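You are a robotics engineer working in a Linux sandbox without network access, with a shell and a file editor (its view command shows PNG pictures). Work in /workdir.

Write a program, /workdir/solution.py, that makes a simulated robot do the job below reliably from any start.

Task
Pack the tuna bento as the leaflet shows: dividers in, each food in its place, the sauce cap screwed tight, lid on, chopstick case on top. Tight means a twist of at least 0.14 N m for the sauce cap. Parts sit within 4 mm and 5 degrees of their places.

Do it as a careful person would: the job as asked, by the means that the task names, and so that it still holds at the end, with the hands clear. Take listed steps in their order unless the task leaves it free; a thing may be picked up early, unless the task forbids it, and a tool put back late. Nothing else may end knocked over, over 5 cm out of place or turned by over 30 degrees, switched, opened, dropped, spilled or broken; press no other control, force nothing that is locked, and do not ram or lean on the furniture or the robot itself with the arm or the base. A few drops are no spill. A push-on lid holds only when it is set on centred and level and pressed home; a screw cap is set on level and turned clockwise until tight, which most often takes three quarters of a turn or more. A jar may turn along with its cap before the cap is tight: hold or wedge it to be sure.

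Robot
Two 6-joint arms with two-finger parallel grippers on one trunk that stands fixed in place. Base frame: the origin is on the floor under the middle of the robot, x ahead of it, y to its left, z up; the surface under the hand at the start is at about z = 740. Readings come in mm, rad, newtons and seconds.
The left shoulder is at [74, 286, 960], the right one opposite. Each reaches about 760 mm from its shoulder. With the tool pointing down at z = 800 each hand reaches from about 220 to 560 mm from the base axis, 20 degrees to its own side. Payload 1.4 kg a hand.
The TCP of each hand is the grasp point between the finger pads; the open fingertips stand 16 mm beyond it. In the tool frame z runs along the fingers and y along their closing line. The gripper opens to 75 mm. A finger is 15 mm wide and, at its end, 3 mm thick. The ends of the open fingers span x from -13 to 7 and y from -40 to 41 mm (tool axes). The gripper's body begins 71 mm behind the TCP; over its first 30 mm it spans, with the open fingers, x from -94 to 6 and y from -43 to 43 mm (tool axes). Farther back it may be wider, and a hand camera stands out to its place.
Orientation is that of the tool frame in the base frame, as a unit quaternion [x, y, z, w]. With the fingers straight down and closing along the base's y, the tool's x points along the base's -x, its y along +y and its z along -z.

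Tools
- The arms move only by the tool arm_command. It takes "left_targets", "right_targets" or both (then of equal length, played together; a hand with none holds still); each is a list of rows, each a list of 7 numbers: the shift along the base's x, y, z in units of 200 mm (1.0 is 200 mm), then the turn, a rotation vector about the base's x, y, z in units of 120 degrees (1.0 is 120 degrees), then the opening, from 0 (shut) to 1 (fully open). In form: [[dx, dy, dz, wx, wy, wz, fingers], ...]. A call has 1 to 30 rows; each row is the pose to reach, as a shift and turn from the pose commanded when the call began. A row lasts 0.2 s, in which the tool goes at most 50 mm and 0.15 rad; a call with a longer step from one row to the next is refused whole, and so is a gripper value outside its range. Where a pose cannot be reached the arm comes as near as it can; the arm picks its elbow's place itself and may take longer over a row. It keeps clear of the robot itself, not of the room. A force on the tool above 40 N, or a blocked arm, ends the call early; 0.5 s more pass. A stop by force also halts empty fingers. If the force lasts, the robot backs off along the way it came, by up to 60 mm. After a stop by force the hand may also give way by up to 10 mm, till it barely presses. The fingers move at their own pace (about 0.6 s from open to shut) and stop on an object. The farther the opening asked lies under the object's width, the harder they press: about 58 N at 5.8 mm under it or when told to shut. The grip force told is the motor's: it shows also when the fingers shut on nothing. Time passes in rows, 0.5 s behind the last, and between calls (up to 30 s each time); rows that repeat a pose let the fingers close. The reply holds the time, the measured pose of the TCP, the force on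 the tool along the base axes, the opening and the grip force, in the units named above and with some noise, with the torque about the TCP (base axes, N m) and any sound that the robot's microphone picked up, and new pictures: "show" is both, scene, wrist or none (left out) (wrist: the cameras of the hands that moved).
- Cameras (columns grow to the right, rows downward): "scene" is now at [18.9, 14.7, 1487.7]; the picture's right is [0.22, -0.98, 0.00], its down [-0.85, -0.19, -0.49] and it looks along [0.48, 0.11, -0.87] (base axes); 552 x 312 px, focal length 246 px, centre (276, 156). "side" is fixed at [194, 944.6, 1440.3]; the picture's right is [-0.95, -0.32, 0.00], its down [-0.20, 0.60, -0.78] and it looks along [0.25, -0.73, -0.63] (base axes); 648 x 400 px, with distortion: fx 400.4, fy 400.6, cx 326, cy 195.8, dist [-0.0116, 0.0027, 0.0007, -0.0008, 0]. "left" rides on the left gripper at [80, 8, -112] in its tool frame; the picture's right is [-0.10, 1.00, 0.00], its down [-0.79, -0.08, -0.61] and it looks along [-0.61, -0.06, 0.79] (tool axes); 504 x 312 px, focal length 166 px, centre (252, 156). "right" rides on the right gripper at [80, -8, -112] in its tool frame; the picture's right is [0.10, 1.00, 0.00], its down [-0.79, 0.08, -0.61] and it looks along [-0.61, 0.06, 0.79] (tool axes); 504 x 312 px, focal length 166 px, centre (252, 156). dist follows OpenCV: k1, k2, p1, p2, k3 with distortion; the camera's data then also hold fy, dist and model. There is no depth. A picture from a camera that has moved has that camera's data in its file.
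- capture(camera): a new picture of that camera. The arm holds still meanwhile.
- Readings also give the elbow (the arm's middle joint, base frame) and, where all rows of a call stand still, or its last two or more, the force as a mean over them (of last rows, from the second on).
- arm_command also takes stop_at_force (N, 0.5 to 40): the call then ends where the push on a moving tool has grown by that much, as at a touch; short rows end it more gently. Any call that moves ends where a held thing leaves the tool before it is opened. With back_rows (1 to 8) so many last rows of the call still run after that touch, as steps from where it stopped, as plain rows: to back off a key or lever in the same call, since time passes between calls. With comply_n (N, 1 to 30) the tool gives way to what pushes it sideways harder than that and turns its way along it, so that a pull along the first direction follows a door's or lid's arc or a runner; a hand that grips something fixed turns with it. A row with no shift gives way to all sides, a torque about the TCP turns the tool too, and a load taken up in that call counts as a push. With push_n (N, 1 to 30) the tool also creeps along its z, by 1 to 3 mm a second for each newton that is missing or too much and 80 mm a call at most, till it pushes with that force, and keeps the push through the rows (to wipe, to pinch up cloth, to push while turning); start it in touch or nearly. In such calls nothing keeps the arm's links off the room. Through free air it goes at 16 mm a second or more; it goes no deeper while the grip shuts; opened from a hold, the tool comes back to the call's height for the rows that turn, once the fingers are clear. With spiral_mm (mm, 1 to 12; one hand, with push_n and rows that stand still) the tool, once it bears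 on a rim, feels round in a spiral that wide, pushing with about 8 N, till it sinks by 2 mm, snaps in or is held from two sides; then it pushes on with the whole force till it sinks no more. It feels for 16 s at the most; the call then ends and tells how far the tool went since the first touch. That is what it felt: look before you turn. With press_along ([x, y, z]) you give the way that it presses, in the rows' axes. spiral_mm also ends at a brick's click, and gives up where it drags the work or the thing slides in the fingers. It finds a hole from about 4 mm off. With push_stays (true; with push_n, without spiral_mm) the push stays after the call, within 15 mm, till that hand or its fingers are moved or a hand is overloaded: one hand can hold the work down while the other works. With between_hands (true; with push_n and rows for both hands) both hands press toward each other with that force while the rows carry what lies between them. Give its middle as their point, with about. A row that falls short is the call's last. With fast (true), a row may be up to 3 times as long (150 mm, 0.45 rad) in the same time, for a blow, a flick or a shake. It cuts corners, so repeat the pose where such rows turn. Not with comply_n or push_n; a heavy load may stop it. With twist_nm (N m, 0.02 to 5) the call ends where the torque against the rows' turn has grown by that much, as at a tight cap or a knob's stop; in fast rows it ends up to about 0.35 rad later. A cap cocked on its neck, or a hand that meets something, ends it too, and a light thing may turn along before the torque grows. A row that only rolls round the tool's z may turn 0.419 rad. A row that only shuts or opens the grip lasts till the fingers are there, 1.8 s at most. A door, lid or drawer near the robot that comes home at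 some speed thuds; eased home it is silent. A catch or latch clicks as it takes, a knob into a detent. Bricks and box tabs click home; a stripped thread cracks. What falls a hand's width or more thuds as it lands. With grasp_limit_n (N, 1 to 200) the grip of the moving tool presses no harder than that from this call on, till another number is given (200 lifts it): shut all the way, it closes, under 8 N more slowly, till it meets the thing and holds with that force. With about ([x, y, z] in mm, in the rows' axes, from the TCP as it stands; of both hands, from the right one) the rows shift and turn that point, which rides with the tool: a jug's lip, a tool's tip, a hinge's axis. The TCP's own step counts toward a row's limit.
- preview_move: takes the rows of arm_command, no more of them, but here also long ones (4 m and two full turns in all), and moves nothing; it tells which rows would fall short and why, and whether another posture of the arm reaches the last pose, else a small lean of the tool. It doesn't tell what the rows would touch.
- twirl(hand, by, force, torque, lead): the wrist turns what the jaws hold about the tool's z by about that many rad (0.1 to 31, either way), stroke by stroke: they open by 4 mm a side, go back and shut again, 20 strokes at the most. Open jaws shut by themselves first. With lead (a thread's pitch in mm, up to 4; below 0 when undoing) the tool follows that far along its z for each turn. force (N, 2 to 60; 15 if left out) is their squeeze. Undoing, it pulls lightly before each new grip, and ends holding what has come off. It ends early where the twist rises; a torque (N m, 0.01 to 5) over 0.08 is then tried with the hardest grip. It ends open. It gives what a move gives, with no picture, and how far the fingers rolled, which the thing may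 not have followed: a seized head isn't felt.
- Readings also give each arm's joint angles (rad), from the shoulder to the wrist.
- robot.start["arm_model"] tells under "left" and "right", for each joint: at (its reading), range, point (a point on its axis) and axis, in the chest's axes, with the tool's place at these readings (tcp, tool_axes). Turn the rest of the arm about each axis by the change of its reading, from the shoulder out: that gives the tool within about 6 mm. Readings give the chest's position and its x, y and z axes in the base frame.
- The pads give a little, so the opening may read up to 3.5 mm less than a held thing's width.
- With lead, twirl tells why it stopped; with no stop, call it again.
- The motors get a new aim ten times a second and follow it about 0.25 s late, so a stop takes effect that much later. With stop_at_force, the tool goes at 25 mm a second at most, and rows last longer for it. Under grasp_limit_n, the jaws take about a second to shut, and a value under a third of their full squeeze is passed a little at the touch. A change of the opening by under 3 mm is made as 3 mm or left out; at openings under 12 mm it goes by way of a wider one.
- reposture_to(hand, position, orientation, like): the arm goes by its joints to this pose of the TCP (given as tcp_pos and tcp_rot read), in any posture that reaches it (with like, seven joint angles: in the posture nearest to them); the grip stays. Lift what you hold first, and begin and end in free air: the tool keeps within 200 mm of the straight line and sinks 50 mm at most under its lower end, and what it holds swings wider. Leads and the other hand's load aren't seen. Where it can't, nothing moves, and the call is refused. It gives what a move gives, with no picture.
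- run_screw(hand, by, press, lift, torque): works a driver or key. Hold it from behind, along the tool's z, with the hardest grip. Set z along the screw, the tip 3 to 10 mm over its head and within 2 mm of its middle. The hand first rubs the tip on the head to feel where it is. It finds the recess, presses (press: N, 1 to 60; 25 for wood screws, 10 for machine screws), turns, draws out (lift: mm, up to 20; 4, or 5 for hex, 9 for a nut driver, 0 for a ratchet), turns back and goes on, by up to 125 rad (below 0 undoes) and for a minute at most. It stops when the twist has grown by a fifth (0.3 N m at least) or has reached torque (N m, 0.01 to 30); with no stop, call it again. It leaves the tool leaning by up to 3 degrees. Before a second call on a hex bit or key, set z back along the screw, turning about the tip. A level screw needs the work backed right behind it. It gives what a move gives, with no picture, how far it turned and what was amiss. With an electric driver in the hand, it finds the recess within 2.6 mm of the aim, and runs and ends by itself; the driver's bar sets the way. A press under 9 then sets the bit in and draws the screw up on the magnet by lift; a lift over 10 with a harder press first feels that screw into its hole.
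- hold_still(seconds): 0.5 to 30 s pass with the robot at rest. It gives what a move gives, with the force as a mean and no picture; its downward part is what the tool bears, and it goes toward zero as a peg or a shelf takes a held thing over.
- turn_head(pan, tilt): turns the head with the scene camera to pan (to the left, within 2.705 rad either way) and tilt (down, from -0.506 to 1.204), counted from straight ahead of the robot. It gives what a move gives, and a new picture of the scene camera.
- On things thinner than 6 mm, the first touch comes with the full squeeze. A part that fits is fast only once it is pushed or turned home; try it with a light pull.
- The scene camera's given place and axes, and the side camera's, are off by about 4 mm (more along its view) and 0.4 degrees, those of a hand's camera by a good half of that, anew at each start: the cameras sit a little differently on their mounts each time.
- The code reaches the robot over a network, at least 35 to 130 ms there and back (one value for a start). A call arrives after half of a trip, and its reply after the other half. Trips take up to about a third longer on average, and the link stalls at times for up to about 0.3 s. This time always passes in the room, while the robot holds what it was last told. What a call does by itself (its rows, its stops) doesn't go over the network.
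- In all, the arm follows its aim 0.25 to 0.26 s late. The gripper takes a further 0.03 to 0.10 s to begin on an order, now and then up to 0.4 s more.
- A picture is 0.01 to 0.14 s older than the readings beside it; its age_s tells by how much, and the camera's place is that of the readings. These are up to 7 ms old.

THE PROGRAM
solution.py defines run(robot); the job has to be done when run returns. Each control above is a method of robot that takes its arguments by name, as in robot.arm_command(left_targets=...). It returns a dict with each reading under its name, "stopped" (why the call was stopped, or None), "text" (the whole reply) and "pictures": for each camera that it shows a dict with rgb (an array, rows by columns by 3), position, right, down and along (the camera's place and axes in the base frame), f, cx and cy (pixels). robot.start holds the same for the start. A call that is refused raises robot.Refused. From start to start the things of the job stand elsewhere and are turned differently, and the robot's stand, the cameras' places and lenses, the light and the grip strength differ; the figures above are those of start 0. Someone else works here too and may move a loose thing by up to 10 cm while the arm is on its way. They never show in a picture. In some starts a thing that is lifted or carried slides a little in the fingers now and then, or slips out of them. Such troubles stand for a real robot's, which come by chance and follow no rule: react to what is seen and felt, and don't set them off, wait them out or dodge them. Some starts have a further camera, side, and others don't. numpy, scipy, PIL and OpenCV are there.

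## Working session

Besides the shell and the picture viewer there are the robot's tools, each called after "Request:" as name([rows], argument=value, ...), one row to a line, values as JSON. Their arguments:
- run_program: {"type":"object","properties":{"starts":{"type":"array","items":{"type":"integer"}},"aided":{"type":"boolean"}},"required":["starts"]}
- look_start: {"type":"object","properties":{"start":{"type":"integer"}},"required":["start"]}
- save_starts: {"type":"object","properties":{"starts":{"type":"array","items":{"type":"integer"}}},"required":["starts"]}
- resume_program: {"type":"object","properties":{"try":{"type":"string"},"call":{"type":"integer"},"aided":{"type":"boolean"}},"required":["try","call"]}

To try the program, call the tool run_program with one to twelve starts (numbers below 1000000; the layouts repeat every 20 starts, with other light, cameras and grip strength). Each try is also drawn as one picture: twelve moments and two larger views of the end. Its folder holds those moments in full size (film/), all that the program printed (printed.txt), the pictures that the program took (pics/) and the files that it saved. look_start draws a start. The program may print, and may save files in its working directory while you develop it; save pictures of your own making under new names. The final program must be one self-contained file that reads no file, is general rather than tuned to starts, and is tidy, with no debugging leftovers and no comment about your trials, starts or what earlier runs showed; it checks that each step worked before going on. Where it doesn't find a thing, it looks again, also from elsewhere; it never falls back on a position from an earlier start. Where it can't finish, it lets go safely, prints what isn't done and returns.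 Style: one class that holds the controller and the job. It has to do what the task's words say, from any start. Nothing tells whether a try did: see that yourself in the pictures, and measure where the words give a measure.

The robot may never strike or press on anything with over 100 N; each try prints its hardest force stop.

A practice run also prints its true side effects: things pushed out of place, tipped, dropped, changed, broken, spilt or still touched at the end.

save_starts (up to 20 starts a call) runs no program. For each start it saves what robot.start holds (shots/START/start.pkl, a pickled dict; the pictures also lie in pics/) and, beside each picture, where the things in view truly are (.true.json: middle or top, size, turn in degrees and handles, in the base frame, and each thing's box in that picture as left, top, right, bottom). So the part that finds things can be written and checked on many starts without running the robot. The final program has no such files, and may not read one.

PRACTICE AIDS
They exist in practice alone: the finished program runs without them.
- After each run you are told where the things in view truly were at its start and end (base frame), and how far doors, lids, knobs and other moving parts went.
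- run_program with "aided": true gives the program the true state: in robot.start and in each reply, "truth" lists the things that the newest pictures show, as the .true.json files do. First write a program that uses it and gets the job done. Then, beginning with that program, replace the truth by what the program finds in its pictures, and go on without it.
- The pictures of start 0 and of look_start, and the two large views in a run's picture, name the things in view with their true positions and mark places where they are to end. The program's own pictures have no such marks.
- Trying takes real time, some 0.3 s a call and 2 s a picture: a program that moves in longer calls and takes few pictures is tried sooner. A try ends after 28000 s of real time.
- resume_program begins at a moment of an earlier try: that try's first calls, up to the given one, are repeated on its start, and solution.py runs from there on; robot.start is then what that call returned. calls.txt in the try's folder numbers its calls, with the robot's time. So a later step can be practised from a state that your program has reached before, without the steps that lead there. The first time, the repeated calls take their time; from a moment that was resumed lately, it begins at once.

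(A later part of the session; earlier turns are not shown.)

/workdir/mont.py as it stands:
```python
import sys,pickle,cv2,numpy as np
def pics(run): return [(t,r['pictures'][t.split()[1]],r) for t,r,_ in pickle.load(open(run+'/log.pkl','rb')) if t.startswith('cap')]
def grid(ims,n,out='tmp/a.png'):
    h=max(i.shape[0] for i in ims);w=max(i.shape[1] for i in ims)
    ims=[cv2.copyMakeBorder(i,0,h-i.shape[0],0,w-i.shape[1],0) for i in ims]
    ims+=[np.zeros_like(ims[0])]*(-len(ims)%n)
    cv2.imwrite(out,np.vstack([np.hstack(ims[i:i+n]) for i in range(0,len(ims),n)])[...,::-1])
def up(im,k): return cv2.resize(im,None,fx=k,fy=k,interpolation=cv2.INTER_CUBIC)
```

```bash
cd /workdir; cat src/35_hands.py
```

```text
    def set_room(self, rack):
        """The board, the table, the leaflet and the wall, by the pose of the long divider's place in the rack."""
        rack = shift(*rack[:2, 3], BOARD_Z + 17) @ turn(2, yaw_of(rack))
        self.board = rack @ shift(57, 4.5, -22)
        self.floors = [(self.board, BOARD_HALF, 0), (shift(0, 0, TABLE_Z - 50), np.array([2e3, 2e3, 50]), 0)]
        self.fixtures = [(rack @ shift(x, y, -12), np.array([8.0, 7, 5]), 0)
                         for x, span in ((0, 70), (-38, 49), (-76, 49)) for y in (-span, span)]
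        self.leaflet = (rack @ shift(278, 0, -27) @ turn(1, 28 * DEG) @ shift(10, 0, 165), np.array([10.0, 235, 140]), 0)
        self.fixtures += [self.leaflet, (rack @ shift(0, -800, 0), np.array([900.0, 100, 900]), 0),
                          (shift(0, 0, 700), np.array([165.0, 480, 195]), 0)]
        self.fixtures += [(shift(x, y, 900), np.array([radius, radius, height]), radius)
                          for x, y, radius, height in ((60, 300, 75.0, 140), (60, -300, 75.0, 140), (0, 0, 60.0, 700))]

    # ------------------------------------------------------------ choosing grips and spots

    def crowding(self, tools, widths, thing):
        """How hard it is for the open hand to get to these poses round the thing, and the best openings for it."""
        slack, balls = np.array([[10], [7], [4]]), hand_points(0)
        openings = np.minimum(widths + 2 * slack + np.zeros(len(tools)), 75)
        ways = backed(tools, np.array([0, 8, 20, 36])[:, None, None])
        gaps = (distances(carry(ways, opened(balls, openings)), self.solids([thing])) - balls[:, 3]).min((0, -1))
        costs = np.where(gaps > 0.5, 0.3 * (5 - gaps).clip(0) + 0.08 * (10 - slack), np.inf)
        return costs.min(0), openings[costs.argmin(0), np.arange(len(tools))]

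    def rough_draws(self, hand, thing, anchors, figures):
        """Seeks grips that come at the thing askew, for where it lies at the end of the arm's reach."""
        low = np.array([-0.7, -0.42, -0.55, -1, 0] if thing.shape.small else [-0.7, 0, -0.26, 0, 0])
        high = np.array([1.25, 0.42, 0.55, 1, 1] if thing.shape.small else [0.9, 0, 0.26, 0, 0])
        rows, draws = self.rng.integers(len(anchors), size=4000), self.rng.uniform(low, high, (4000, 5))
        pose, balls, solids = self.where(thing), hand_points(0, 30), self.solids([thing])
        for step in (0.12, 0.06, 0.03, 0.015, 0.01):
            poses, _, costs = grip_poses(anchors[rows], figures[rows], draws)
            tools = pose @ poses
            q = self.rough_joints(hand, tools)
            short = norm((forward(hand, inverse(hand, tools)) - tools)[:, :3, 3], axis=1) + 25 * (0.2 - joint_margin(q)).clip(0)
            points = carry(tools, opened(balls, figures[rows, 0] + 14))
            costs = costs + 0.5 * short + 0.5 * (4 - (distances(points, solids) - balls[:, 3]).min(1)).clip(0)
            best = np.argsort(costs)[:100]
            rows, draws = np.tile(rows[best], 15), np.tile(draws[best], (15, 1))
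            draws[100:] = (draws[100:] + step * (high - low) * self.rng.standard_normal((1400, 5))).clip(low, high)
        return rows[:300], draws[:300]

    def grips(self, hand, thing, rough):
        """The grips that this hand can take on the thing, about in the order of their cost."""
        if thing.holder in SIDE:
            if thing.holder == hand:
                yield SimpleNamespace(held=inv(thing.pose), width=self.arms[hand].width, least=0, cost=0)
            return
        pose = self.where(thing)
        anchors, figures = handles(thing.kind, pose)
        rows, pitch = grid(np.arange(len(anchors)), PITCHES)
        draws = np.c_[pitch, np.zeros((len(rows), 4))]
        if rough:
            rows, draws = map(np.concatenate, zip((rows, draws), self.rough_draws(hand, thing, anchors, figures)))
        poses, held, least = grip_poses(anchors[rows], figures[rows], draws)
        least += self.awkwardness(hand, pose @ poses)
        least[np.isinf(self.awkwardness(hand, backed(pose @ poses, HOVER)))] = np.inf
        order = np.argsort(least)[:np.isfinite(least).sum()]
        for first in range(0, len(order), 50):
            some = order[first:first + 50]
            costs, openings = self.crowding(pose @ poses[some], figures[rows[some], 0] + 14 * abs(draws[some, 1]), thing)
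            for k, cost, opening in zip(some, costs, openings):
                if np.isfinite(cost):
                    yield SimpleNamespace(pose=poses[k], held=held[k], width=figures[rows[k], 0], opening=opening,
                                          least=least[k], cost=least[k] + cost)

    def plan(self, hand, thing, goals, rough=False, bound=np.inf):
        """The cheapest way to take the thing and set it down at one of the poses that goals(grip) offers."""
        best = None
        for grip in islice(self.grips(hand, thing, rough), 600):
            if grip.least >= bound:
                break
            poses, costs = goals(grip)
            tools = poses @ grip.held
            costs = costs + grip.cost + self.awkwardness(hand, tools)
            some = np.argsort(costs)[:min(8, (costs < bound).sum())]
            if len(some):
                costs = (costs[some] + self.crowding(tools[some], grip.width, thing)[0]
                         + 0.3 * self.awkwardness(hand, shift(z=HOVER) @ tools[some]))
                if costs.min() < bound:
                    bound = costs.min()
                    best = SimpleNamespace(hand=hand, grip=grip, goal=poses[some[costs.argmin()]], cost=bound)
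        return best

    def seats(self, thing):
        """The goals that put the thing in its place in the box."""
        poses = self.where(self.box) @ thing.place @ turn(2, np.arange(0, 2 * np.pi, thing.shape.period or np.pi / 12))
        return lambda grip: (poses, 0)

    def stands(self, thing, up):
        """The goals that stand a small thing on the board for the left hand, with this axis of it upward."""
        spots = carry(self.board, np.c_[tuple(grid(np.arange(-138, 139, 12), np.arange(-410, 411, 12), [5]))])
        room = distances(spots + [0, 0, 6], self.solids([thing], floor=False))
        costs = (norm(spots[:, :2] - [60, 300], axis=1) - 400).clip(0) / 60 + (48 - room).clip(0) / 8
        costs = np.where(room > 32, costs, np.inf)
        if thing.holder != 'left':
            costs += (norm(spots[:, :2] - [60, -300], axis=1) - 440).clip(0) / 80
        chosen = []
        while len(chosen) < 14 and np.isfinite(costs.min()):
            chosen.append(np.r_[spots[costs.argmin()], costs.min()])
            costs[norm(spots - chosen[-1][:3], axis=1) < 35] = np.inf
        x, y, z, costs = np.reshape(chosen, (-1, 4)).T[..., None]
        heading, pitch = grid(np.arange(18) * np.pi / 9, PITCHES)
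        tools, corners = turn(2, heading) @ turn(1, pitch) @ FLIP, corner_points(thing.shape)

        def goals(grip):
            turns = tools @ inv(grip.held)
            turns[:, :3, 3] = 0
            lean = np.arccos((turns[:, 2, :3] @ up).clip(-1, 1))
            turns, lean = turns[lean < 0.42], lean[lean < 0.42]
            poses = shift(x, y, z - carry(turns, corners)[..., 2].min(1)) @ turns
            return poses.reshape(-1, 4, 4), (costs + 6 * lean).ravel()

        return goals

    def flat_poses(self, thing, ys):
        """Poses in which a large thing lies level with the board, about the left arm."""
        x, y, yaw = grid(np.arange(-175, 171, 15), ys, np.arange(12) * np.pi / 12)
        return self.board @ shift(x, y, 5 + thing.shape.half[2]) @ turn(2, yaw)

    def footprint(self, thing, poses):
        x, y, z = thing.shape.half
        return carry(poses, np.c_[tuple(grid(np.linspace(-x, x, 13), np.linspace(-y, y, int(y / 10) + 2), [7 - z]))])

    def sidings(self, thing, taken):
        """The goals that lay the lid or the case out of the way, clear of a box at the pose taken."""
        poses = self.flat_poses(thing, np.arange(-150, 640, 15))
        poses = poses[norm(poses[:, :2, 3] - [60, 300], axis=1) < 610]
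        points = self.footprint(thing, poses)
        room = distances(points, self.solids([thing, self.box], floor=False)).min(1)
        boxes = distances(points, [(pose, self.box.shape.half, 0) for pose in (taken, self.where(self.box))]).min(1)
        local = carry(inv(self.board), points)
        on_table = (local[..., 0].min(1) > -215) & (local[..., 1].max(1) < 750)
        beyond = self.beyond_board(points)
        costs = (35 - np.minimum(room, boxes)).clip(0) / 15 + 1.5 * ((beyond.max(1) > 0) & (beyond.min(1) < 8))
        poses[beyond.min(1) > 8, 2, 3] += TABLE_Z - BOARD_Z
        keep = on_table & (room > 12) & (boxes > 18)
        poses, costs = poses[keep], costs[keep]
        return lambda grip: (np.r_[poses, poses @ turn(2, np.pi)], np.r_[costs, costs])

    def box_costs(self, poses):
        """How hard it would be for the left hand to fill a box at these poses."""
        u, v, heading = np.array([(u, v, heading) for v in (-43, 43) for u, heading in (
            (-99, 0), (-63, np.pi), (63, 0), (99, np.pi))]).T
        tools = poses[:, None, None] @ shift(u, v) @ turn(2, heading) @ turn(1, np.array([[0], [0.2], [-0.2]])) @ FLIP
        costs = self.awkwardness('left', tools) + [[0], [0.5], [0.5]]
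        across = poses[:, None, None] @ shift([-40, 40], 0, 13) @ turn(2, np.array([[1], [-1]]) * np.pi / 2) @ FLIP
        costs = np.c_[costs.min(1), self.awkwardness('left', across).min(1)].clip(0, 8)
        return 2 * costs.mean(1) + costs.max(1)

    # ------------------------------------------------------------ taking and setting down

    def confirm(self, view, thing):
        """Observes the thing, allowing for a small shift if it isn't where it was."""
        if self.observe(view, thing):
            return True
        before, size = self.cov.copy(), thing.shape.half.max()
        self.loosen(thing, 5, 2, 2 / size, 4 / size)
        if self.observe(view, thing):
            return True
        self.cov = before
        return False

    def look(self, hand, needed=(), others=()):
        """Takes a picture in which the needed things have to be seen; the others are observed if they show."""
        view = self.picture(hand)
        for thing in others:
            if self.shown(view, thing) > 0.4:
                self.confirm(view, thing)
        for thing in needed:
            if not self.confirm(view, thing):
                thing.doubtful = True
                raise RuntimeError(f'the {thing.kind} is not where it was')
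        return view

    def look_round(self, view, point, without):
        """Checks on the small things near this point."""
        for thing in self.known(without):
            if thing.shape.small and thing.holder not in SIDE and norm(self.where(thing)[:2, 3] - point[:2]) < 85:
                if self.shown(view, thing) > 0.85 and not self.confirm(view, thing) and thing.holder is None:
                    thing.doubtful = True

    def aim(self, hand, target, watch, tolerance=FINE, looks=3):
        """Brings the tool to target(), looking anew at the watched things after each move."""
        self.look(hand, others=watch)
        for _ in range(looks):
            if abs(self.miss(hand, target()) / tolerance).max() < 1.2:
                break
            self.settle(hand, target(), tolerance)
            self.look(hand, others=watch)

    def reach(self, hand, tool, opening=None):
        self.use(hand)
        if not self.travel(hand, self.joints_for(hand, tool), opening):
            raise RuntimeError(f'the {hand} hand finds no free way')

    def approach(self, hand, tool, speed=50):
        if not self.slide(hand, tool, speed):
            raise RuntimeError(f'the {hand} hand was stopped on its way')

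    def withdraw(self, hand, distance=HOVER):
        if not self.slide(hand, backed(self.tool(hand), distance)):
            self.slide(hand, backed(self.tool(hand), distance / 2) @ shift(z=-distance / 2))

    def fingers(self, hand, opening, **options):
        arm = self.arms[hand]
        if arm.command is None:
            self.regain_command(hand)
        self.play(hand, [arm.command] * 3, opening, **options)
        return arm.width

    def grasp(self, hand, thing, grip):
        """Closes on the thing; its pose is from now on kept in the tool's frame."""
        arm, askew = self.arms[hand], abs(untwist(inv(grip.pose) @ grip.held)[3:])
        width = self.fingers(hand, 0, grasp_limit_n=SQUEEZE.get(thing.kind, SOFT_SQUEEZE))
        if not max(grip.width - 5, 0.8) < width < grip.width + 3.5 + 25 * askew.sum():
            self.fingers(hand, grip.opening)
            thing.doubtful = True
            raise RuntimeError(f'the fingers did not close on the {thing.kind} as they should')
        slip = untwist(inv(self.tool(hand)) @ self.where(thing) @ grip.pose) * [1, 0, 1, 0, 1, 0]
        pose = twist(slip) @ inv(grip.held)
        lever = np.eye(6)
        lever[:3, 3:] = np.cross(pose[:3, 3], np.eye(3))
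        lever = np.kron(np.eye(2), pose[:3, :3].T) @ lever
        wobble = np.array([0.025, 0.05 if thing.shape.small else 0.03, 0.015]) + 0.7 * askew
        cov = lever @ np.diag(np.square([1.5, 0.5, 1.5, *wobble])) @ lever.T
        if not thing.shape.period:
            cov[5], cov[:, 5] = 0, 0
        self.assume(thing, self.tool(hand) @ pose, cov, hand)
        arm.hold, arm.hold_cov = max(grip.width - 7, 0.7), cov

    def pick(self, thing, way):
        hand, grip = way.hand, way.grip
        if thing.holder == hand:
            return
        at = lambda up: backed(self.where(thing) @ grip.pose, up)
        watch = [self.box] * (thing.holder == 'box') + [thing]
        self.reach(hand, at(HOVER), grip.opening)
        fresh, self.examined = self.examined is thing, None
        view = self.look(hand, watch[:-1] if fresh else watch, watch[-1:] * fresh)
        self.look_round(view, self.where(thing)[:3, 3], [thing])
        if np.isinf(self.crowding(at(0)[None], grip.width, thing)[0] + self.awkwardness(hand, at(0))):
            raise RuntimeError(f'the {thing.kind} has to be taken another way')
        top = carry(self.where(thing), corner_points(thing.shape))[:, 2].max()
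        near = min(top + 7 - (at(0) @ [0, 0, 16, 1])[2], HOVER - 10)
        self.approach(hand, at(near))
        self.aim(hand, lambda: at(near), watch, FINE * max(1, (grip.opening - grip.width) / 9))
        self.approach(hand, at(0), 40)
        self.aim(hand, lambda: at(0), watch, FINE * 1.3, 2)
        self.grasp(hand, thing, grip)
        self.withdraw(hand, HOVER + 25 * (thing is self.box))
        self.look_at_load(hand)

    def look_at_load(self, hand, needed=()):
        """Things may slide in the fingers on the way: sees anew how the held one lies."""
        thing = self.held(hand)
        self.cov[np.ix_(thing.rows, thing.rows)] += self.arms[hand].hold_cov
        return self.look(hand, needed, [thing])

    def over(self, hand, goal, holder, up):
        """The tool's pose that holds its load this far over a goal, given in the holder's frame."""
        return self.frame(holder) @ shift(z=up) @ goal @ inv(self.held(hand).pose)

    def release(self, hand, goal, holder, sideways):
        """Lets go of the load, which is taken to come to rest level at about the goal, and draws back."""
        thing, arm = self.held(hand), self.arms[hand]
        cost, opening = self.crowding(self.tool(hand)[None] @ shift(z=-2), arm.width, thing)
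        pose, goal = self.where(thing), self.frame(holder) @ goal
        rest = resting_frame(thing.shape, goal)
        level = turn(2, yaw_of(pose @ rest)) @ inv(rest)
        floor = carry(goal, corner_points(thing.shape))[:, 2].min()
        pose = shift(*pose[:2, 3], floor - carry(level, corner_points(thing.shape))[:, 2].min()) @ level
        size = thing.shape.half.max()
        self.assume(thing, pose, self.spread(thing, pose, sideways, 1.2, 0.6 / size, sideways / size), holder)
        self.fingers(hand, opening[0] if np.isfinite(cost[0]) else arm.width + 7)
        self.withdraw(hand)

    def set_down(self, hand, goal):
        """Sets the load down on the board or the table."""
        thing = self.held(hand)
        self.reach(hand, self.over(hand, goal, None, HOVER + 25 * (thing is self.box)))
        self.take_bearings(self.look_at_load(hand))
        self.approach(hand, self.over(hand, goal, None, 8))
        if thing is not self.box:
            self.settle(hand, self.over(hand, goal, None, 8), FINE * [3, 3, 1.3, 3, 3, 3])
        self.approach(hand, self.over(hand, goal, None, -3 * (thing is self.box)), 25)
        self.release(hand, goal, None, 4)
        if not thing.shape.small:
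            pose = self.where(thing)
            self.assume(thing, *self.resting(thing, pose, thing.shape.half[2])[0])
        thing.doubtful = not self.confirm(self.picture(hand), thing)
```

```bash
cd /workdir; cat src/40_job.py
```

```text
    # ------------------------------------------------------------ putting things in their places

    def sits(self, thing):
        if thing.holder != 'box' or thing.doubtful:
            return False
        off = inv(thing.place) @ thing.pose
        turned = abs(wrap(yaw_of(off), thing.shape.period)) if thing.shape.period else 0
        return norm(off[:3, 3]) < 2.8 and max(tilt_of(off), turned) < 3.5 * DEG

    def leeway(self, thing, goal, reach, heights):
        """The goal, shifted along the box by up to this much to where the thing has most room on its way down."""
        steps = np.linspace(-reach, reach, 17)
        poses = self.where(self.box) @ shift(steps, 0, np.array(heights)[:, None]) @ goal
        room = distances(carry(poses, corner_points(thing.shape)), self.solids([thing], floor=False)).min((0, 2))
        return shift(steps[np.argmax(np.minimum(room, 5) - 0.1 * abs(steps))]) @ goal

    def come_over(self, thing, goal, up):
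        """Brings the load to this height over its goal in the box, and aims it there."""
        self.reach('left', self.over('left', goal, 'box', max(up + 10, 62)))
        view = self.look_at_load('left', [self.box])
        self.look_round(view, (self.where(self.box) @ goal)[:3, 3], [thing])
        self.approach('left', self.over('left', goal, 'box', up))
        self.aim('left', lambda: self.over('left', goal, 'box', up), [self.box, thing])

    def lay_in(self, thing, goal):
        """Sets a food, a cup or the pot on the floor of the box."""
        entry = self.leeway(thing, goal, 8, [8, 25, 42])
        self.come_over(thing, entry, 38)
        goal = self.leeway(thing, goal, 1.0, [8])
        self.approach('left', self.over('left', self.leeway(thing, goal, 8, [8, 25]), 'box', 3.5), 35)
        self.aim('left', lambda: self.over('left', goal, 'box', 3.5), [self.box, thing])
        self.approach('left', self.over('left', goal, 'box', -0.5), 15)
        self.release('left', goal, 'box', 1.5)

    def height_over(self, thing, goal):
        """How far the load's highest corner is from being down at the goal."""
        self.look_at_load('left', [self.box])
        corners = corner_points(thing.shape)
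        return (carry(inv(self.where(self.box)) @ self.where(thing), corners) - carry(goal, corners))[:, 2].max()

    def work_in(self, thing, goal, push, slop):
        """Lowers a close fit by this much beyond its goal, and wiggles it while it catches on an edge."""
        self.approach('left', self.over('left', goal, 'box', -push), 25)
        for size in (1.5, 2.5, 3.5):
            self.loosen(self.box, 1, 0, 0, 0.01)
            height = self.height_over(thing, goal)
            if height < slop:
                return
            phase = np.linspace(0, 4 * np.pi, 25)
            goals = shift(size * np.sin(phase), size * np.sin(1.5 * phase)) @ goal @ turn(2, size / 200 * np.sin(2 * phase))
            self.follow('left', self.joints_for('left', self.over('left', goals, 'box', min(height - 12, 10) - push)))
            self.approach('left', self.over('left', goal, 'box', -push), 25)
        if self.height_over(thing, goal) > slop:
            raise RuntimeError(f'the {thing.kind} does not go in')

    def slot_in(self, divider, goal):
        self.come_over(divider, goal, 52)
        self.approach('left', self.over('left', goal, 'box', 38), 25)
        self.aim('left', lambda: self.over('left', goal, 'box', 38), [self.box, divider], FINE * [0.8, 0.6, 1, 1, 0.6, 0.4])
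        self.work_in(divider, goal, 6, 4)
        self.approach('left', self.over('left', goal, 'box', 0), 25)
        self.release('left', goal, 'box', 1)

    def press_on(self, lid, goal):
        self.come_over(lid, goal, 11)
        self.aim('left', lambda: self.over('left', goal, 'box', 11), [self.box, lid], FINE * [0.5, 0.5, 1, 0.5, 0.4, 0.3])
        self.work_in(lid, goal, 12, 3)
        self.approach('left', self.over('left', goal, 'box', -48), 30)
        self.approach('left', self.over('left', goal, 'box', 0), 50)
        self.release('left', goal, 'box', 1)

    def lay_on(self, case, goal):
        self.come_over(case, goal, 17)
        self.work_in(case, goal, 2, 4)
        self.release('left', goal, 'box', 1)

    # ------------------------------------------------------------ the sauce cap

    def stroke(self, goal):
        """The cap's poses, clockwise, through the longest turn that the wrist can make at this goal."""
        goals = shift(*goal[:3, 3]) @ turn(2, np.arange(0, 2 * np.pi, 0.1))
        tools = self.over('left', goals, 'box', 0)
        easy = self.awkwardness('left', tools) < 1.2
        return goals[easy][np.argsort(-inverse('left', tools[easy])[:, 5])]

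    def screw_on(self, cap, goal):
        """Turns the cap down on its thread, pressing so that the pot doesn't turn along too soon."""
        arm, turned = self.arms['left'], 0
        self.come_over(cap, self.stroke(goal)[0], 20)
        arc = self.stroke(shift(z=19.3) @ self.pot.pose)
        self.aim('left', lambda: self.over('left', arc[0], 'box', 5), [self.box, cap])
        while True:
            self.approach('left', self.over('left', arc[0], 'box', -30), 40)
            self.follow('left', self.joints_for('left', self.over('left', arc, 'box', -30)))
            self.approach('left', self.over('left', arc[-1], 'box', -3))
            turned += 0.1 * len(arc)
            if turned > 8.5:
                break
            self.look_at_load('left', [self.box])
            arc = self.stroke(shift(*(inv(self.where(self.box)) @ self.where(cap))[:2, 3], arc[0, 2, 3]))
            hold, arm.hold = arm.hold, 0
            self.fingers('left', 49)
            self.follow('left', self.joints_for('left', self.over('left', arc[::-1], 'box', 14)))
            self.approach('left', self.over('left', arc[0], 'box', -2))
            self.settle('left', self.over('left', arc[0], 'box', -2), FINE * [1, 1, 1.5, 1, 1, 5])
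            arm.hold = hold
            self.fingers('left', 0)
        self.release('left', shift(z=-4) @ arc[-1], 'box', 2)

    def reshape_pot(self, kind):
        """The pot counts as one thing with its cap while that is on it."""
        pot = self.pot
        rise = shift(z=SHAPES[kind].half[2] - pot.shape.half[2])
        pot.kind, pot.shape, pot.pose, pot.place = kind, SHAPES[kind], pot.pose @ rise, pot.place @ rise

    def close_pot(self):
        """One step towards having the cap on the pot's thread; True once it is."""
        cap, pot = self.cap, self.pot
        if self.advance(pot, self.lay_in):
            cap.place = shift(z=19.3) @ pot.pose
            if self.fetch(cap) is not None:
                self.screw_on(cap, cap.place)
                self.look('left', [self.box, cap])
                pose, cap.pose, cap.holder = self.where(cap), None, None
                self.reshape_pot('closed pot')
                pose = shift(*pose[:2, 3], self.where(pot)[2, 3])
                self.assume(pot, pose, self.spread(pot, pose, 1, 1, 0.02, 0), 'box')
        return pot.kind == 'closed pot'

    def tighten(self):
        """Lifts the pot by its cap; the right hand holds it while the left one twists.  True once the cap is tight."""
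        pot, showing = self.pot, forward('left', SHOWING)
        if self.fetch(pot) is None:
            return False
        self.reach('left', showing)
        self.look_at_load('left')
        axis = shift(z=-7) @ twist(np.r_[0, 0, 0, untwist(inv(pot.pose))[3:]])
        body = self.where(pot) @ axis
        grip = lambda back: self.where(pot) @ axis @ turn(2, -0.9) @ turn(1, -np.pi / 2) @ shift(2.5, 0, -8 - back)
        turned = lambda angle: body @ turn(2, angle) @ inv(axis) @ inv(pot.pose)
        self.approach('left', turned(-0.8))
        self.travel('right', self.joints_for('right', grip(130)), 62)
        try:
            for back in (60, 30, 0):
                self.approach('right', grip(back))
                self.aim('right', lambda: grip(back), [pot], FINE * (1.3 + back / 30), 2)
            return self.twist_tight(turned)
        finally:
            self.fingers('right', 62)
            self.slide('right', self.tool('right') @ shift(z=-130), 90)

    def twist_tight(self, turned):
        stops = 0
        for _ in range(14):
            if not 30 < self.fingers('right', 0, grasp_limit_n=30) < 37.5:
                raise RuntimeError('the right hand does not find the pot under the cap')
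            start = untwist(inv(turned(0)) @ self.tool('left'))[5]
            path = self.joints_for('left', turned(np.arange(start + 0.02, 0.1, 0.02)[:28]))
            stopped = not self.follow('left', path, twist_nm=TIGHT)
            now = untwist(inv(turned(0)) @ self.tool('left'))[5]
            stops = stops + 1 if stopped and (not stops or now - start < 0.2) else int(stopped)
            if stops == 2:
                return True
            if now > -0.3:
                self.fingers('right', 50)
                self.approach('left', turned(-0.8))
        return False

    # ------------------------------------------------------------ getting things within reach

    def stage(self, thing):
        """Stands a small thing where the left hand can take it: upright if that can be done, else as it lies."""
        lying = resting_frame(thing.shape, self.where(thing))[:3, 2]
        for up, rough in ((np.array([0, 0, 1.0]), False), (lying, True)):
            goals = self.stands(thing, up)
            ways = [way for way in (self.plan(hand, thing, goals, rough, 14 if rough else 7) for hand in SIDE) if way]
            if ways:
                way = min(ways, key=lambda way: way.cost)
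                self.pick(thing, way)
                way = self.plan(way.hand, thing, self.stands(thing, up)) or way
                return self.set_down(way.hand, way.goal)
        thing.doubtful = thing.holder not in SIDE
        raise RuntimeError(f'no hand can take the {thing.kind}')

    def shove_aside(self, thing, goals):
        """Carries a large thing to one of the goals."""
        way = self.plan('left', thing, goals, True)
        if way is None:
            thing.doubtful = thing.holder not in SIDE
            raise RuntimeError(f'the {thing.kind} cannot be moved')
        self.pick(thing, way)
        self.set_down('left', (self.plan('left', thing, goals) or way).goal)

    def place_box(self):
        """One step towards having the box where the left hand reaches all of it; True once it is there."""
        self.clear_doubts([self.box, self.lid, self.case])
        poses = self.flat_poses(self.box, np.arange(-150, 360, 15))
        poses = np.r_[[self.where(self.box)], poses[norm(poses[:, :2, 3] - [60, 300], axis=1) < 470]]
        points = self.footprint(self.box, poses)
        movable = [self.lid, self.case]
        room = distances(points, self.solids([self.box] + movable, floor=False)).min(1)
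        in_way = np.array([distances(points, [(self.where(thing), thing.shape.half, 0)]).min(1) < 14 for thing in movable])
        costs = self.box_costs(poses) + (self.beyond_board(points).max(1) + 5).clip(0) / 12
        costs[0] -= 1.2 if self.box.holder is None else -np.inf
        costs[1:] += (np.where(room > 22, (35 - room).clip(0) / 15, np.inf) + [1.0, 0.6] @ in_way)[1:]
        best = costs.argmin()
        if best and in_way[:, best].any():
            thing = self.held('left') or movable[in_way[:, best].argmax()]
            self.shove_aside(thing, self.sidings(thing, poses[best]))
        elif best:
            good = (costs < costs[best] + 0.5) & ~in_way.any(0) & (np.arange(len(poses)) > 0)
            goals = np.r_[poses[good], poses[good] @ turn(2, np.pi)], 3 * np.tile(costs[good] - costs[best], 2)
            self.shove_aside(self.box, lambda grip: goals)
        return not best

    def face_fan(self):
        """Turns the box's frame so that its front is the wall with the gold fan."""
        x, z = grid(np.r_[-12:13:4, -60:-39:4, 40:61:4], np.arange(-2, 11, 3))
        towards = np.sign((inv(self.box.pose) @ [60, 300, 0, 1])[1])
        points = carry(self.box.pose, np.c_[x, np.full(len(x), 88.5 * towards), z])
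        tools, shows = self.outlooks('left', points, (810, 930), 30000)
        eyes = (tools @ CAMERA_MOUNT['left'])[:, :3, 3]
        rays = eyes - points.mean(0)
        worth = shows.all(1) * towards * (rays @ self.box.pose[:3, 1]) / norm(rays, axis=1)**2
        for k in np.argsort(-worth)[:min(60, (worth > 0).sum())]:
            clear = self.clearance(tools[k], self.bulk('left', 75)) > 20
            if clear and not hidden(eyes[k], points, self.blocks(without=[self.box])).any():
                self.reach('left', tools[k], 75)
                view = self.look('left', [self.box])
                pixels = project(view, carry(inv(self.camera(view)), points))
                if look_up(view, pixels)[1].mean() > 0.9:
                    gold = cv2.remap(view.colour, *pixels.T[:, None].astype(np.float32), cv2.INTER_LINEAR)[0, :, 1]
                    fan = np.median(gold[abs(x) < 20]) - np.median(gold[abs(x) > 20]) > 25
                    self.front = turn(2, np.pi * (fan == (towards > 0)))
                    return True
        return False

    # ------------------------------------------------------------ the job

    def clear_doubts(self, needed):
        for thing in needed:
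            self.locate(thing)
        for thing in self.known():
            if thing.doubtful:
                with suppress(RuntimeError):
                    self.locate(thing, far=False)

    def fetch(self, thing):
        """Takes the thing with the left hand, fit for its place; or else brings it nearer and returns None."""
        for other in self.known([thing]):
            if other.holder in SIDE:
                self.stage(other)
        self.clear_doubts([self.box, thing])
        way = self.plan('left', thing, self.seats(thing), not thing.shape.small, 5 if thing.shape.small else np.inf)
        if way is not None:
            self.pick(thing, way)
            return inv(self.where(self.box)) @ (self.plan('left', thing, self.seats(thing)) or way).goal
        if not thing.shape.small:
            thing.doubtful = thing.holder not in SIDE
            raise RuntimeError(f'the {thing.kind} cannot be taken to its place')
        return self.stage(thing)

    def advance(self, thing, fit):
        """One step that takes the thing nearer to its place; True once it is there."""
        self.clear_doubts([self.box, thing])
        if not self.sits(thing):
            goal = self.fetch(thing)
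            if goal is not None:
                fit(thing, goal)
                self.look('left', [self.box, thing])
        return self.sits(thing)

    def attempt(self, name, step, *arguments):
        """Repeats a step until it reports success, backing off after each setback."""
        for _ in range(10):
            try:
                if step(*arguments):
                    return
            except RuntimeError as setback:
                print(f'{name}: {setback}')
                self.back_off()
        raise RuntimeError(f'{name} did not succeed')

    def back_off(self):
        for hand in SIDE:
            if self.tool(hand)[2, 3] < BOARD_Z + 85:
                with suppress(RuntimeError):
                    self.withdraw(hand)

    def pack(self, kind, fit):
        """Puts all things of a kind in their places, the nearest first."""
        for x, y, yaw in PLACES[kind]:
            free = [thing for thing in self.things if thing.kind == kind and thing.place is None]
            thing = max(free, key=lambda thing: -1e3 if thing.pose is None else self.where(thing)[1, 3] - self.where(thing)[0, 3])
            thing.place = self.front @ shift(x, y, FLOOR_Z + thing.shape.half[2]) @ turn(2, yaw * DEG)
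            self.attempt(f'placing a {kind}', self.advance, thing, fit)
```

```bash
cd /workdir; cat harness.py exp/j1.py build.sh; cat tmp/v1.py tmp/ob.py tmp/ed.py
```

```text
# ======== dev harness
import sys, pickle, time, traceback
np.set_printoptions(precision=1, suppress=True, linewidth=170)
NAME={'bento box':'box','seared tuna slice':'tuna','omelette slice':'omelette','cucumber roll':'roll','bento lid':'lid'}
U=np.array([1,1,1,1/DEG,1/DEG,1/DEG])
def tpose(t): return shift(*t['centre'])@turn(2,t['yaw']*DEG)
class Tap:
    def __init__(s,robot): s._r=robot; s.start=robot.start; s.Refused=robot.Refused; s.n=0; s.t=robot.start.get('t',0); s.last=dict(robot.start); s.f=open('calls.pkl','wb'); s.packer=None
    def __getattr__(s,name):
        def call(**kw):
            s.n+=1
            try: r=getattr(s._r,name)(**kw)
            except s.Refused as e: print(f'[{s.n}] REFUSED',name,str(e)[:200]); raise
            s.last.update({k:v for k,v in r.items() if k!='pictures'}); s.t=r.get('t',s.t); s.pics=r.get('pictures')
            odd={k:v for k,v in r.items() if 'out of reach' in k or 'sound' in k or 'hear' in k or (k=='stopped' and v)}
            if odd: print(f'[{s.n}] t={s.t}',name,str(odd)[:230])
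            pickle.dump((s.n,name,kw,{k:v for k,v in r.items() if k not in('pictures','truth')}),s.f); s.f.flush()
            return r
        return call
class Dev(BentoPacker):
    def __init__(s,robot):
        s.obs=open('obs.pkl','wb'); s.quiet=False; s.t0=time.time(); super().__init__(Tap(robot))
    def say(s,*a): print(f'[{s.robot.n}] t={s.robot.t:.0f}',*a)
    def truth(s,kind): return [t for t in s.robot.last.get('truth',[]) if NAME.get(t['name'],t['name'])==kind]
    def of(s,kind): return [t for t in s.things if t.kind==kind]
    def from_truth(s):
        for kind in set(KINDS):
            for th,t in zip(s.of(kind),sorted(s.truth(kind),key=lambda t:-t['centre'][0])):
                P=tpose(t); flat=t['tilt']==0; s.assume(th,P,s.spread(th,P,4,.6 if flat else 3,.005 if flat else .03 if t['tilt']<5 else .3,.03))
        s.set_room(shift(*s.of('long divider')[0].pose[:3,3]))
    def view_of(s,camera,picture):
        v=super().view_of(camera,picture); v.n=s.robot.n; v.camera=camera; v.width=s.arms[camera].width if camera in s.arms else 0; v.gains=np.median(s.gains.get(camera,[np.ones(3)])[-9:],0); return v
    def observe(s,view,thing,*a,**k):
        rows=np.r_[:78,thing.rows]; M0,J=s.expect(view,thing); cov=J@s.cov[np.ix_(rows,rows)]@J.T; blocks=s.blocks(s.camera(view),[thing])
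        ok=super().observe(view,thing,*a,**k); M1,_=s.expect(view,thing)
        pickle.dump(dict(n=view.n,hand=view.hand,width=view.width,gains=view.gains,kind=thing.kind,held=thing.holder,stats=s.stats[:2],M0=M0,M1=M1,cov=cov,ok=ok,blocks=blocks,cam=s.camera(view)),s.obs); s.obs.flush()
        if not(s.quiet and ok): s.say(' see',thing.kind,thing.holder or '',untwist(inv(M0)@M1)*U if ok else 'FAILED %.2f %.2f'%s.stats[:2])
        return ok
    def layout(s):
        T=pickle.load(open('/workdir/tmp/truths.pkl','rb')); box=lambda L:np.array([t['centre'] for t in L if t['name']=='bento box'][0])
        return min(range(20),key=lambda n:norm(box(T[n])-box(s.robot.start['truth'])))
    def force(s,hand='left'): return np.array(s.robot.last.get(hand+'_mean force',s.robot.last[hand+'_ft_force']))
    def save(s,name):
        pickle.dump({k:v for k,v in vars(s).items() if k not in('robot','obs','t0')},open(name+'.state','wb')); s.say('state saved',name); open(name+'.stamp','w').write(repr((s.robot.t,list(s.robot.last['left_tcp_pos']))))
    def load(s,path):
        d=pickle.load(open(path,'rb')); vars(s).update(d)
        for t in s.things: t.shape=SHAPES[t.kind]; vars(t).setdefault("heading",np.zeros(3))
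    def pick(s,th,way):
        if th.holder!=way.hand:
            g=way.grip; T=s.where(th)@g.pose; a=untwist(inv(g.pose)@g.held)[3:]/DEG
            s.say('PICK',th.kind,way.hand,s.where(th)[:3,3],'tilt %.0f tool tilt %.0f askew %.0f open %.0f/%.0f cost %.1f/%.1f'%(tilt_of(s.where(th))/DEG,tilt_of(T@FLIP)/DEG,norm(a),g.opening,g.width,g.cost,way.cost),'->',way.goal[:3,3],'yaw %.0f tilt %.0f'%(yaw_of(way.goal)/DEG,tilt_of(way.goal)/DEG))
        return super().pick(th,way)
    def true_off(s,th):
        T=s.truth(th.kind); B=s.truth('box')
        if not T or not B or th.place is None: return ''
        B=tpose(B[0]); B=B@turn(2,np.pi*(B[:3,0]@s.where(s.box)[:3,0]<0)); t=min(T,key=lambda t:norm(t['centre']-(B@th.place)[:3,3])); d=inv(th.place)@inv(B)@tpose(t)
        return 'true %s yaw %.0f tilt %.0f'%(d[:3,3].round(0),wrap(yaw_of(d),np.pi)/DEG*bool(th.shape.period),t['tilt'])
    def sits(s,th):
        ok=super().sits(th)
        if th.holder=='box' and not th.doubtful and getattr(s,'_sat',0)!=s.robot.n:
            s._sat=s.robot.n; d=inv(th.place)@th.pose; s.say('SITS' if ok else 'OFF',th.kind,d[:3,3],'yaw %.1f tilt %.1f'%(wrap(yaw_of(d),np.pi)/DEG*bool(th.shape.period),tilt_of(d)/DEG),s.true_off(th))
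        return ok
    def grasp(s,h,th,g):
        m=s.miss(h,s.where(th)@g.pose)*U
        try: super().grasp(h,th,g)
        finally: s.say(' grasp miss',m,'width',s.arms[h].width,'force',s.robot.last.get(h+'_grip_force'))
    def height_over(s,th,goal):
        h=super().height_over(th,goal); s.say(' height %.1f'%h,untwist(inv(s.where(s.box)@goal)@s.where(th))*U,s.force()); return h
    def noted(s,thing,each,found):
        if not s.quiet: s.say(' noted',thing.kind,each.pose[:3,3],'tilt %.0f share %.2f outline %.2f merit %.0f'%(tilt_of(each.pose)/DEG,each.share,each.outline,each.merit))
    def error(s,th):
        T=[t for t in s.robot.last.get('truth',[]) if NAME.get(t['name'],t['name'])==th.kind] or [t for t in s.robot.start.get('truth',[]) if NAME.get(t['name'],t['name'])==th.kind]
        if th.pose is None: return th.kind+' MISSING'
        if not T: return ''
        P=s.where(th); t=min(T,key=lambda t:norm(t['centre']-P[:3,3])); d=P[:3,3]-t['centre']; tl=tilt_of(P)/DEG; dy=abs(wrap(yaw_of(P)-t['yaw']*DEG,np.pi))/DEG*bool(th.shape.period)
        return f"{th.kind} off {norm(d[:2]):.0f} dz {d[2]:.0f} tilt {tl:.0f}/{t['tilt']:.0f} yaw {dy:.0f}" if norm(d[:2])>20 or abs(tl-t['tilt'])>8 or(dy>8 and tl<45) else ''
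MOCK=False
def phases(s):
    def pack(*kinds): return lambda:[s.pack(k,s.slot_in if 'divider' in k else s.lay_in) for k in kinds]
    def top(th,place,fit): th.place=place; s.attempt(th.kind,s.advance,th,fit)
    return dict(survey=s.survey,box=lambda:s.attempt('box',s.place_box),dividers=pack('long divider','short divider'),fan=lambda:s.attempt('fan',s.face_fan),
        tuna=pack('tuna'),omelette=pack('omelette'),rice=pack('rice ball'),cups=pack('ginger cup','bean cup'),rolls=pack('roll'),pot=pack('pot'),
        cap=lambda:s.attempt('cap',s.close_pot),tight=lambda:(s.attempt('tight',s.tighten),s.attempt('back',s.advance,s.pot,s.lay_in)),
        lid=lambda:top(s.lid,LID_PLACE,s.press_on),case=lambda:top(s.case,CASE_PLACE,s.lay_on))
def go(s,*names):
    for name in names or phases(s):
        s.say('=====',name); phases(s)[name](); s.save(name); s.done=name
def resume(s):
    import glob
    for f in sorted(glob.glob('/workdir/runs/*/*.stamp'))[::-1]:
        if open(f).read()==repr((s.robot.start['t'],list(s.robot.start['left_tcp_pos']))):
            s.load(f[:-5]+'state'); s.quiet=True; s.say('loaded',f); N=list(phases(s)); name=f.split('/')[-1][:-6]
            return N[N.index(name)+1:] if name in N else N
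    return list(phases(s))
def run(robot):
    import contextlib
    s=Dev(robot); s.done=''; err=''
    with open('log.txt','w',buffering=1) as f, contextlib.redirect_stdout(sys.stdout if MOCK else f):
        try: experiment(s)
        except Exception: print(traceback.format_exc()); err=traceback.format_exc().splitlines()[-1]
    s.say('done',s.done,err,'real',round(time.time()-s.t0),'cpu',round(time.process_time()))
def experiment(s):
    s.quiet=True; go(s,*resume(s))
#!/bin/bash
# ./build.sh            -> final solution.py ; ./build.sh exp/NAME.py -> solution.py with dev harness
cd /workdir; cat src/[0-8]*.py > lib.py
if [ -z "$1" ]; then cat lib.py src/90_run.py > solution.py
elif [ "$1" != lib ]; then (echo "import os; os.environ['OMP_NUM_THREADS']=os.environ['OPENBLAS_NUM_THREADS']='1'"; cat lib.py harness.py "$1") > solution.py; fi
"""v1.py RUN:N[:kind] ... -> observation overlays (raw | overlay)"""
from ob import *
ims=[]; raw='-r' in sys.argv; crop=next((int(a[2:]) for a in sys.argv if a[:2]=='-c'),None); k=next((int(a[2:]) for a in sys.argv if a[:2]=='-k'),1)
for a in sys.argv[1:]:
    if a[0]=='-': continue
    r,n,*kind=a.split(':'); run=rundir(r.replace('_','_start')) if not os.path.exists('runs/'+r.replace('_','_start')) else 'runs/'+r.replace('_','_start')
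    O=[o for o in stream(run+'/obs.pkl') if o['n']==int(n) and(not kind or kind[0] in o['kind'])]
    if not O: print('none',a); O=[o for o in stream(run+'/obs.pkl') if o['n']<=int(n)]
    ims.append(show(run,O[-1],k,crop,() if raw else('M0','M1')))
w=max(1,1600//ims[0].shape[1])
while len(ims)%w and len(ims)>w: ims.append(ims[0]*0)
cv2.imwrite('tmp/a.png',np.vstack([np.hstack(ims[j:j+w]) for j in range(0,len(ims),w)]))
from off import *
import json
def stream(path):
    f=open(path,'rb')
    while True:
        try: yield pickle.load(f)
        except Exception: return
def rundir(r): return sorted(glob.glob(f'runs/{r}*'))[0]
def pic(run,n,cam):
    j=json.load(open(f'{run}/pics/{n:03d}_{cam}.json')); j=j.get('camera',j); j['rgb']=cv2.imread(f'{run}/pics/{n:03d}_{cam}.png')[...,::-1].copy(); return j
import functools
@functools.cache
def files(run,cam):
    F=sorted([f for f in glob.glob(f'{run}/pics/*_{cam}.png') if '/000_' not in f],key=lambda f:int(f.split('/')[-1].split('_')[0]))
    N=[n for n,name,kw,r in stream(run+'/calls.pkl') if kw.get('camera')==cam or (name=='turn_head' and cam=='scene')]
    return dict(zip(N[::-1],F[::-1]) if len(F)>len(N) else zip(N,F))
def oview(run,o):
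    rgb=cv2.imread(files(run,o['hand'])[o['n']])[...,::-1].copy()
    v=make_view(dict(rgb=rgb,position=[0,0,0],right=[1,0,0],down=[0,1,0],along=[0,0,1],f=166.2,cx=252,cy=156)); develop(v,rgb,np.ones(3) if o['gains'] is None else o['gains']); v.hand=o['hand']; v.rgb=rgb; mask_hand(v,o['width']); return v
def show(run,o,k=2,crop=None,Ms=('M0','M1')):
    v=oview(run,o); im=up(v.rgb,k); sh=SHAPES[o['kind']]
    for M,c in zip(Ms,((0,0,255),(0,255,255))): draw(im,v,sh,o[M] if isinstance(M,str) else M,k,c)
    if crop:
        u,w=np.clip(project(v,o['M1'][:3,3]),crop,[504-crop,312-crop]).astype(int); im=im[(w-crop)*k:(w+crop)*k,(u-crop)*k:(u+crop)*k].copy()
    cv2.putText(im,f"{run[-6:]} {o['n']} {'ok' if o['ok'] else 'FAIL'}",(3,14),0,.5,(255,255,0),1); return im
import os; os.chdir('/workdir')
def sub(path, old, new):
    s=open(path).read(); assert old in s, (path, old[:60]); open(path,'w').write(s.replace(old,new,1))
def between(path, a, b, new):
    s=open(path).read(); i=s.index(a); j=s.index(b,i) if b else len(s); open(path,'w').write(s[:i]+new+s[j:])
```

```bash
cd /workdir; cat tmp/off.py; cat runs/025_start7/log.txt | head -120
```

```text
import os; os.environ['OMP_NUM_THREADS']=os.environ['OPENBLAS_NUM_THREADS']='1'
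import sys,pickle,glob,time; sys.path.insert(0,'/workdir')
from lib import *; import lib
from mont import grid as mgrid,up
np.set_printoptions(precision=2,suppress=True,linewidth=190)
NAME={'bento box':'box','seared tuna slice':'tuna','omelette slice':'omelette','cucumber roll':'roll','bento lid':'lid'}
def tpose(t): return shift(*t['centre'])@turn(2,t['yaw']*DEG)
def load(run):
    L=pickle.load(open(run+'/log.pkl','rb')); s=BentoPacker(SimpleNamespace(start=L[0]['r'])); tr={}
    for t in L[0]['r']['truth']: tr.setdefault(NAME.get(t['name'],t['name']),[]).append(t)
    return L,s,tr
def replay(L,s):
    for e in L[1:]:
        if 'left_tcp_pos' in e['r']: s.take_readings(e['r'])
        for c,p in (e['r'].get('pictures') or {}).items():
            v=s.view_of(c,p); v.rgb=p['rgb']; yield e['tag'],v
def draw(im,v,shape,M,k=1,col=(0,255,255)):
    pts,px,n,_,_=edge_points(v,shape,M,(np.zeros((0,4,4)),np.zeros((0,3))))
    for p in px: cv2.circle(im,tuple(((p+.5)*k-.5).round().astype(int)),0 if k<4 else 1,col,-1)

if os.path.exists('/workdir/tmp/a.png'): os.remove('/workdir/tmp/a.png')
[0] t=0 ===== survey
[53] t=126  see short divider  FAILED -0.25 0.68
[53] t=126  see short divider  FAILED 0.28 0.88
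[58] t=137 state saved survey
[58] t=137 ===== box
[68] t=177  see box  FAILED 0.05 0.95
[82] t=218  see lid  FAILED -0.14 0.48
[86] t=224  see long divider  FAILED 0.06 0.52
[86] t=224 PICK box left [537.1 200.4 777.6] tilt 0 tool tilt 0 askew 0 open 25/5 cost 0.0/0.0 -> [500.4 270.1 777.5] yaw 91 tilt 0
[95] t=245  grasp miss [ 0.8 -0.1 -1.2  0.1  0.2 -0.3] width 4.8 force 55.6
[104] t=258 state saved box
[104] t=258 ===== dividers
[104] t=258 PICK long divider left [380.6 218.7 766.3] tilt 0 tool tilt 4 askew 4 open 13/5 cost 1.0/1.0 -> [486.  269.4 776.9] yaw 92 tilt 0
[131] t=292  grasp miss [-0.8  0.6 -0.2 -0.7 -0.2  0. ] width 4.4 force 55.9
[135] t=298  see box  FAILED 0.15 0.77
[135] t=298  see box  FAILED 0.16 0.77
placing a long divider: the box is not where it was
[144] t=322  see case  FAILED 0.44 0.80
[149] t=342  see case  FAILED 0.60 0.82
[154] t=356  see case  FAILED 0.47 0.81
[156] t=362  see case  FAILED 0.17 0.78
[161] t=378  see lid  FAILED -0.22 0.55
[161] t=378  see short divider  FAILED -0.04 0.57
[167] t=390  see lid  FAILED 0.13 0.81
[177] t=423  see short divider  FAILED -0.12 0.88
[191] t=467  see lid  FAILED 0.09 0.62
[191] t=467  see short divider  FAILED -0.18 0.63
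[193] t=470  see lid  FAILED 0.04 0.48
placing a long divider: the box is not to be found
[221] t=553  see lid  FAILED -0.11 0.61
[247] t=631  see lid  FAILED -0.07 0.60
[253] t=646  see short divider  FAILED -0.00 0.66
placing a long divider: the box is not to be found
[278] t=727  see short divider  FAILED 0.09 0.58
[294] t=776  see lid  FAILED 0.06 0.62
[297] t=786  see lid  FAILED 0.14 0.86
[315] t=834  see lid  FAILED 0.18 0.66
[315] t=834  see short divider  FAILED -0.44 0.49
[315] t=834  see short divider  FAILED -0.19 0.66
placing a long divider: the box is not to be found
[328] t=879  see case  FAILED 0.14 0.59
[338] t=903  see lid  FAILED -0.42 0.53
[345] t=918  see short divider  FAILED 0.10 0.84
[358] t=960  see short divider  FAILED 0.04 0.58
[366] t=982  see lid  FAILED -0.21 0.60
[368] t=985  see lid  FAILED -0.16 0.73
[368] t=985  see case  FAILED 0.93 0.44
placing a long divider: the box is not to be found
[386] t=1037  see short divider  FAILED 0.16 0.64
[400] t=1072  see lid  FAILED 0.11 0.64
[400] t=1072  see case  FAILED 0.82 0.17
[402] t=1076  see short divider  FAILED -0.18 0.62
[402] t=1076  see short divider  FAILED -0.20 0.70
[415] t=1120  see short divider  FAILED 0.15 0.71
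[419] t=1132  see short divider  FAILED -0.05 0.57
[423] t=1148  see lid  FAILED 0.01 0.63
[423] t=1148  see short divider  FAILED -0.04 0.50
[423] t=1148  see short divider  FAILED 0.13 0.64
[427] t=1156  see lid  FAILED -0.12 0.59
[429] t=1160  see lid  FAILED -0.10 0.47
[431] t=1166  see case  FAILED 0.61 0.42
placing a long divider: the box is not to be found
[445] t=1207  see short divider  FAILED -0.14 0.38
[447] t=1213  see short divider  FAILED 0.16 0.71
[453] t=1235  see short divider  FAILED 0.07 0.58
[459] t=1246  see short divider  FAILED -0.09 0.82
[470] t=1284  see lid  FAILED 0.20 0.81
[474] t=1293  see short divider  FAILED 0.07 0.59
[477] t=1302  see lid  FAILED 0.17 0.85
[490] t=1338  see lid  FAILED 0.11 0.60
[492] t=1342  see short divider  FAILED -0.08 0.54
placing a long divider: the box is not to be found
[514] t=1407  see lid  FAILED 0.07 0.61
[518] t=1413  see lid  FAILED -0.07 0.55
[520] t=1418  see lid  FAILED -0.30 0.28
[520] t=1418  see short divider  FAILED 0.19 0.72
[522] t=1422  see lid  FAILED -0.00 0.68
[529] t=1447  see box  FAILED -0.02 0.74
[531] t=1451  see box  FAILED 0.13 0.56
[531] t=1451  see box  FAILED 0.15 0.58
placing a long divider: the box is not where it was
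[542] t=1478  see box  FAILED 0.69 0.88
[552] t=1513  see short divider  FAILED 0.19 0.64
[561] t=1541  see lid  FAILED -0.09 0.49
[563] t=1544  see lid  FAILED -0.02 0.49
[563] t=1544  see short divider  FAILED -0.13 0.44
[575] t=1580  see box  FAILED -0.08 0.80
placing a long divider: the box is not to be found
[589] t=1622  see lid  FAILED 0.13 0.68
[591] t=1624  see short divider  FAILED -0.07 0.58
[595] t=1633  see case  FAILED 0.92 0.23
[597] t=1639  see lid  FAILED -0.27 0.59
[622] t=1705  see lid  FAILED -0.17 0.66
[624] t=1711  see case  FAILED 0.75 0.50
[635] t=1752  see box  FAILED 0.16 0.52
[635] t=1752  see box  FAILED 0.19 0.58
placing a long divider: the box is not where it was
Traceback (most recent call last):
  File "solution.py", line 2027, in run
    try: experiment(s)
         ~~~~~~~~~~^^^
  File "solution.py", line 2031, in experiment
    s.quiet=True; go(s,*resume(s))
                  ~~^^^^^^^^^^^^^^
  File "solution.py", line 2015, in go
    s.say('=====',name); phases(s)[name](); s.save(name); s.done=name
                         ~~~~~~~~~~~~~~~^^
  File "solution.py", line 2007, in <lambda>
    def pack(*kinds): return lambda:[s.pack(k,s.slot_in if 'divider' in k else s.lay_in) for k in kinds]
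                                     ~~~~~~^^^^^^^^^^^^^^^^^^^^^^^^^^^^^^^^^^^^^^^^^^^^^
  File "solution.py", line 1927, in pack
    self.attempt(f'placing a {kind}', self.advance, thing, fit)
    ~~~~~~~~~~~~^^^^^^^^^^^^^^^^^^^^^^^^^^^^^^^^^^^^^^^^^^^^^^^
  File "solution.py", line 1913, in attempt
    raise RuntimeError(f'{name} did not succeed')
RuntimeError: placing a long divider did not succeed
```

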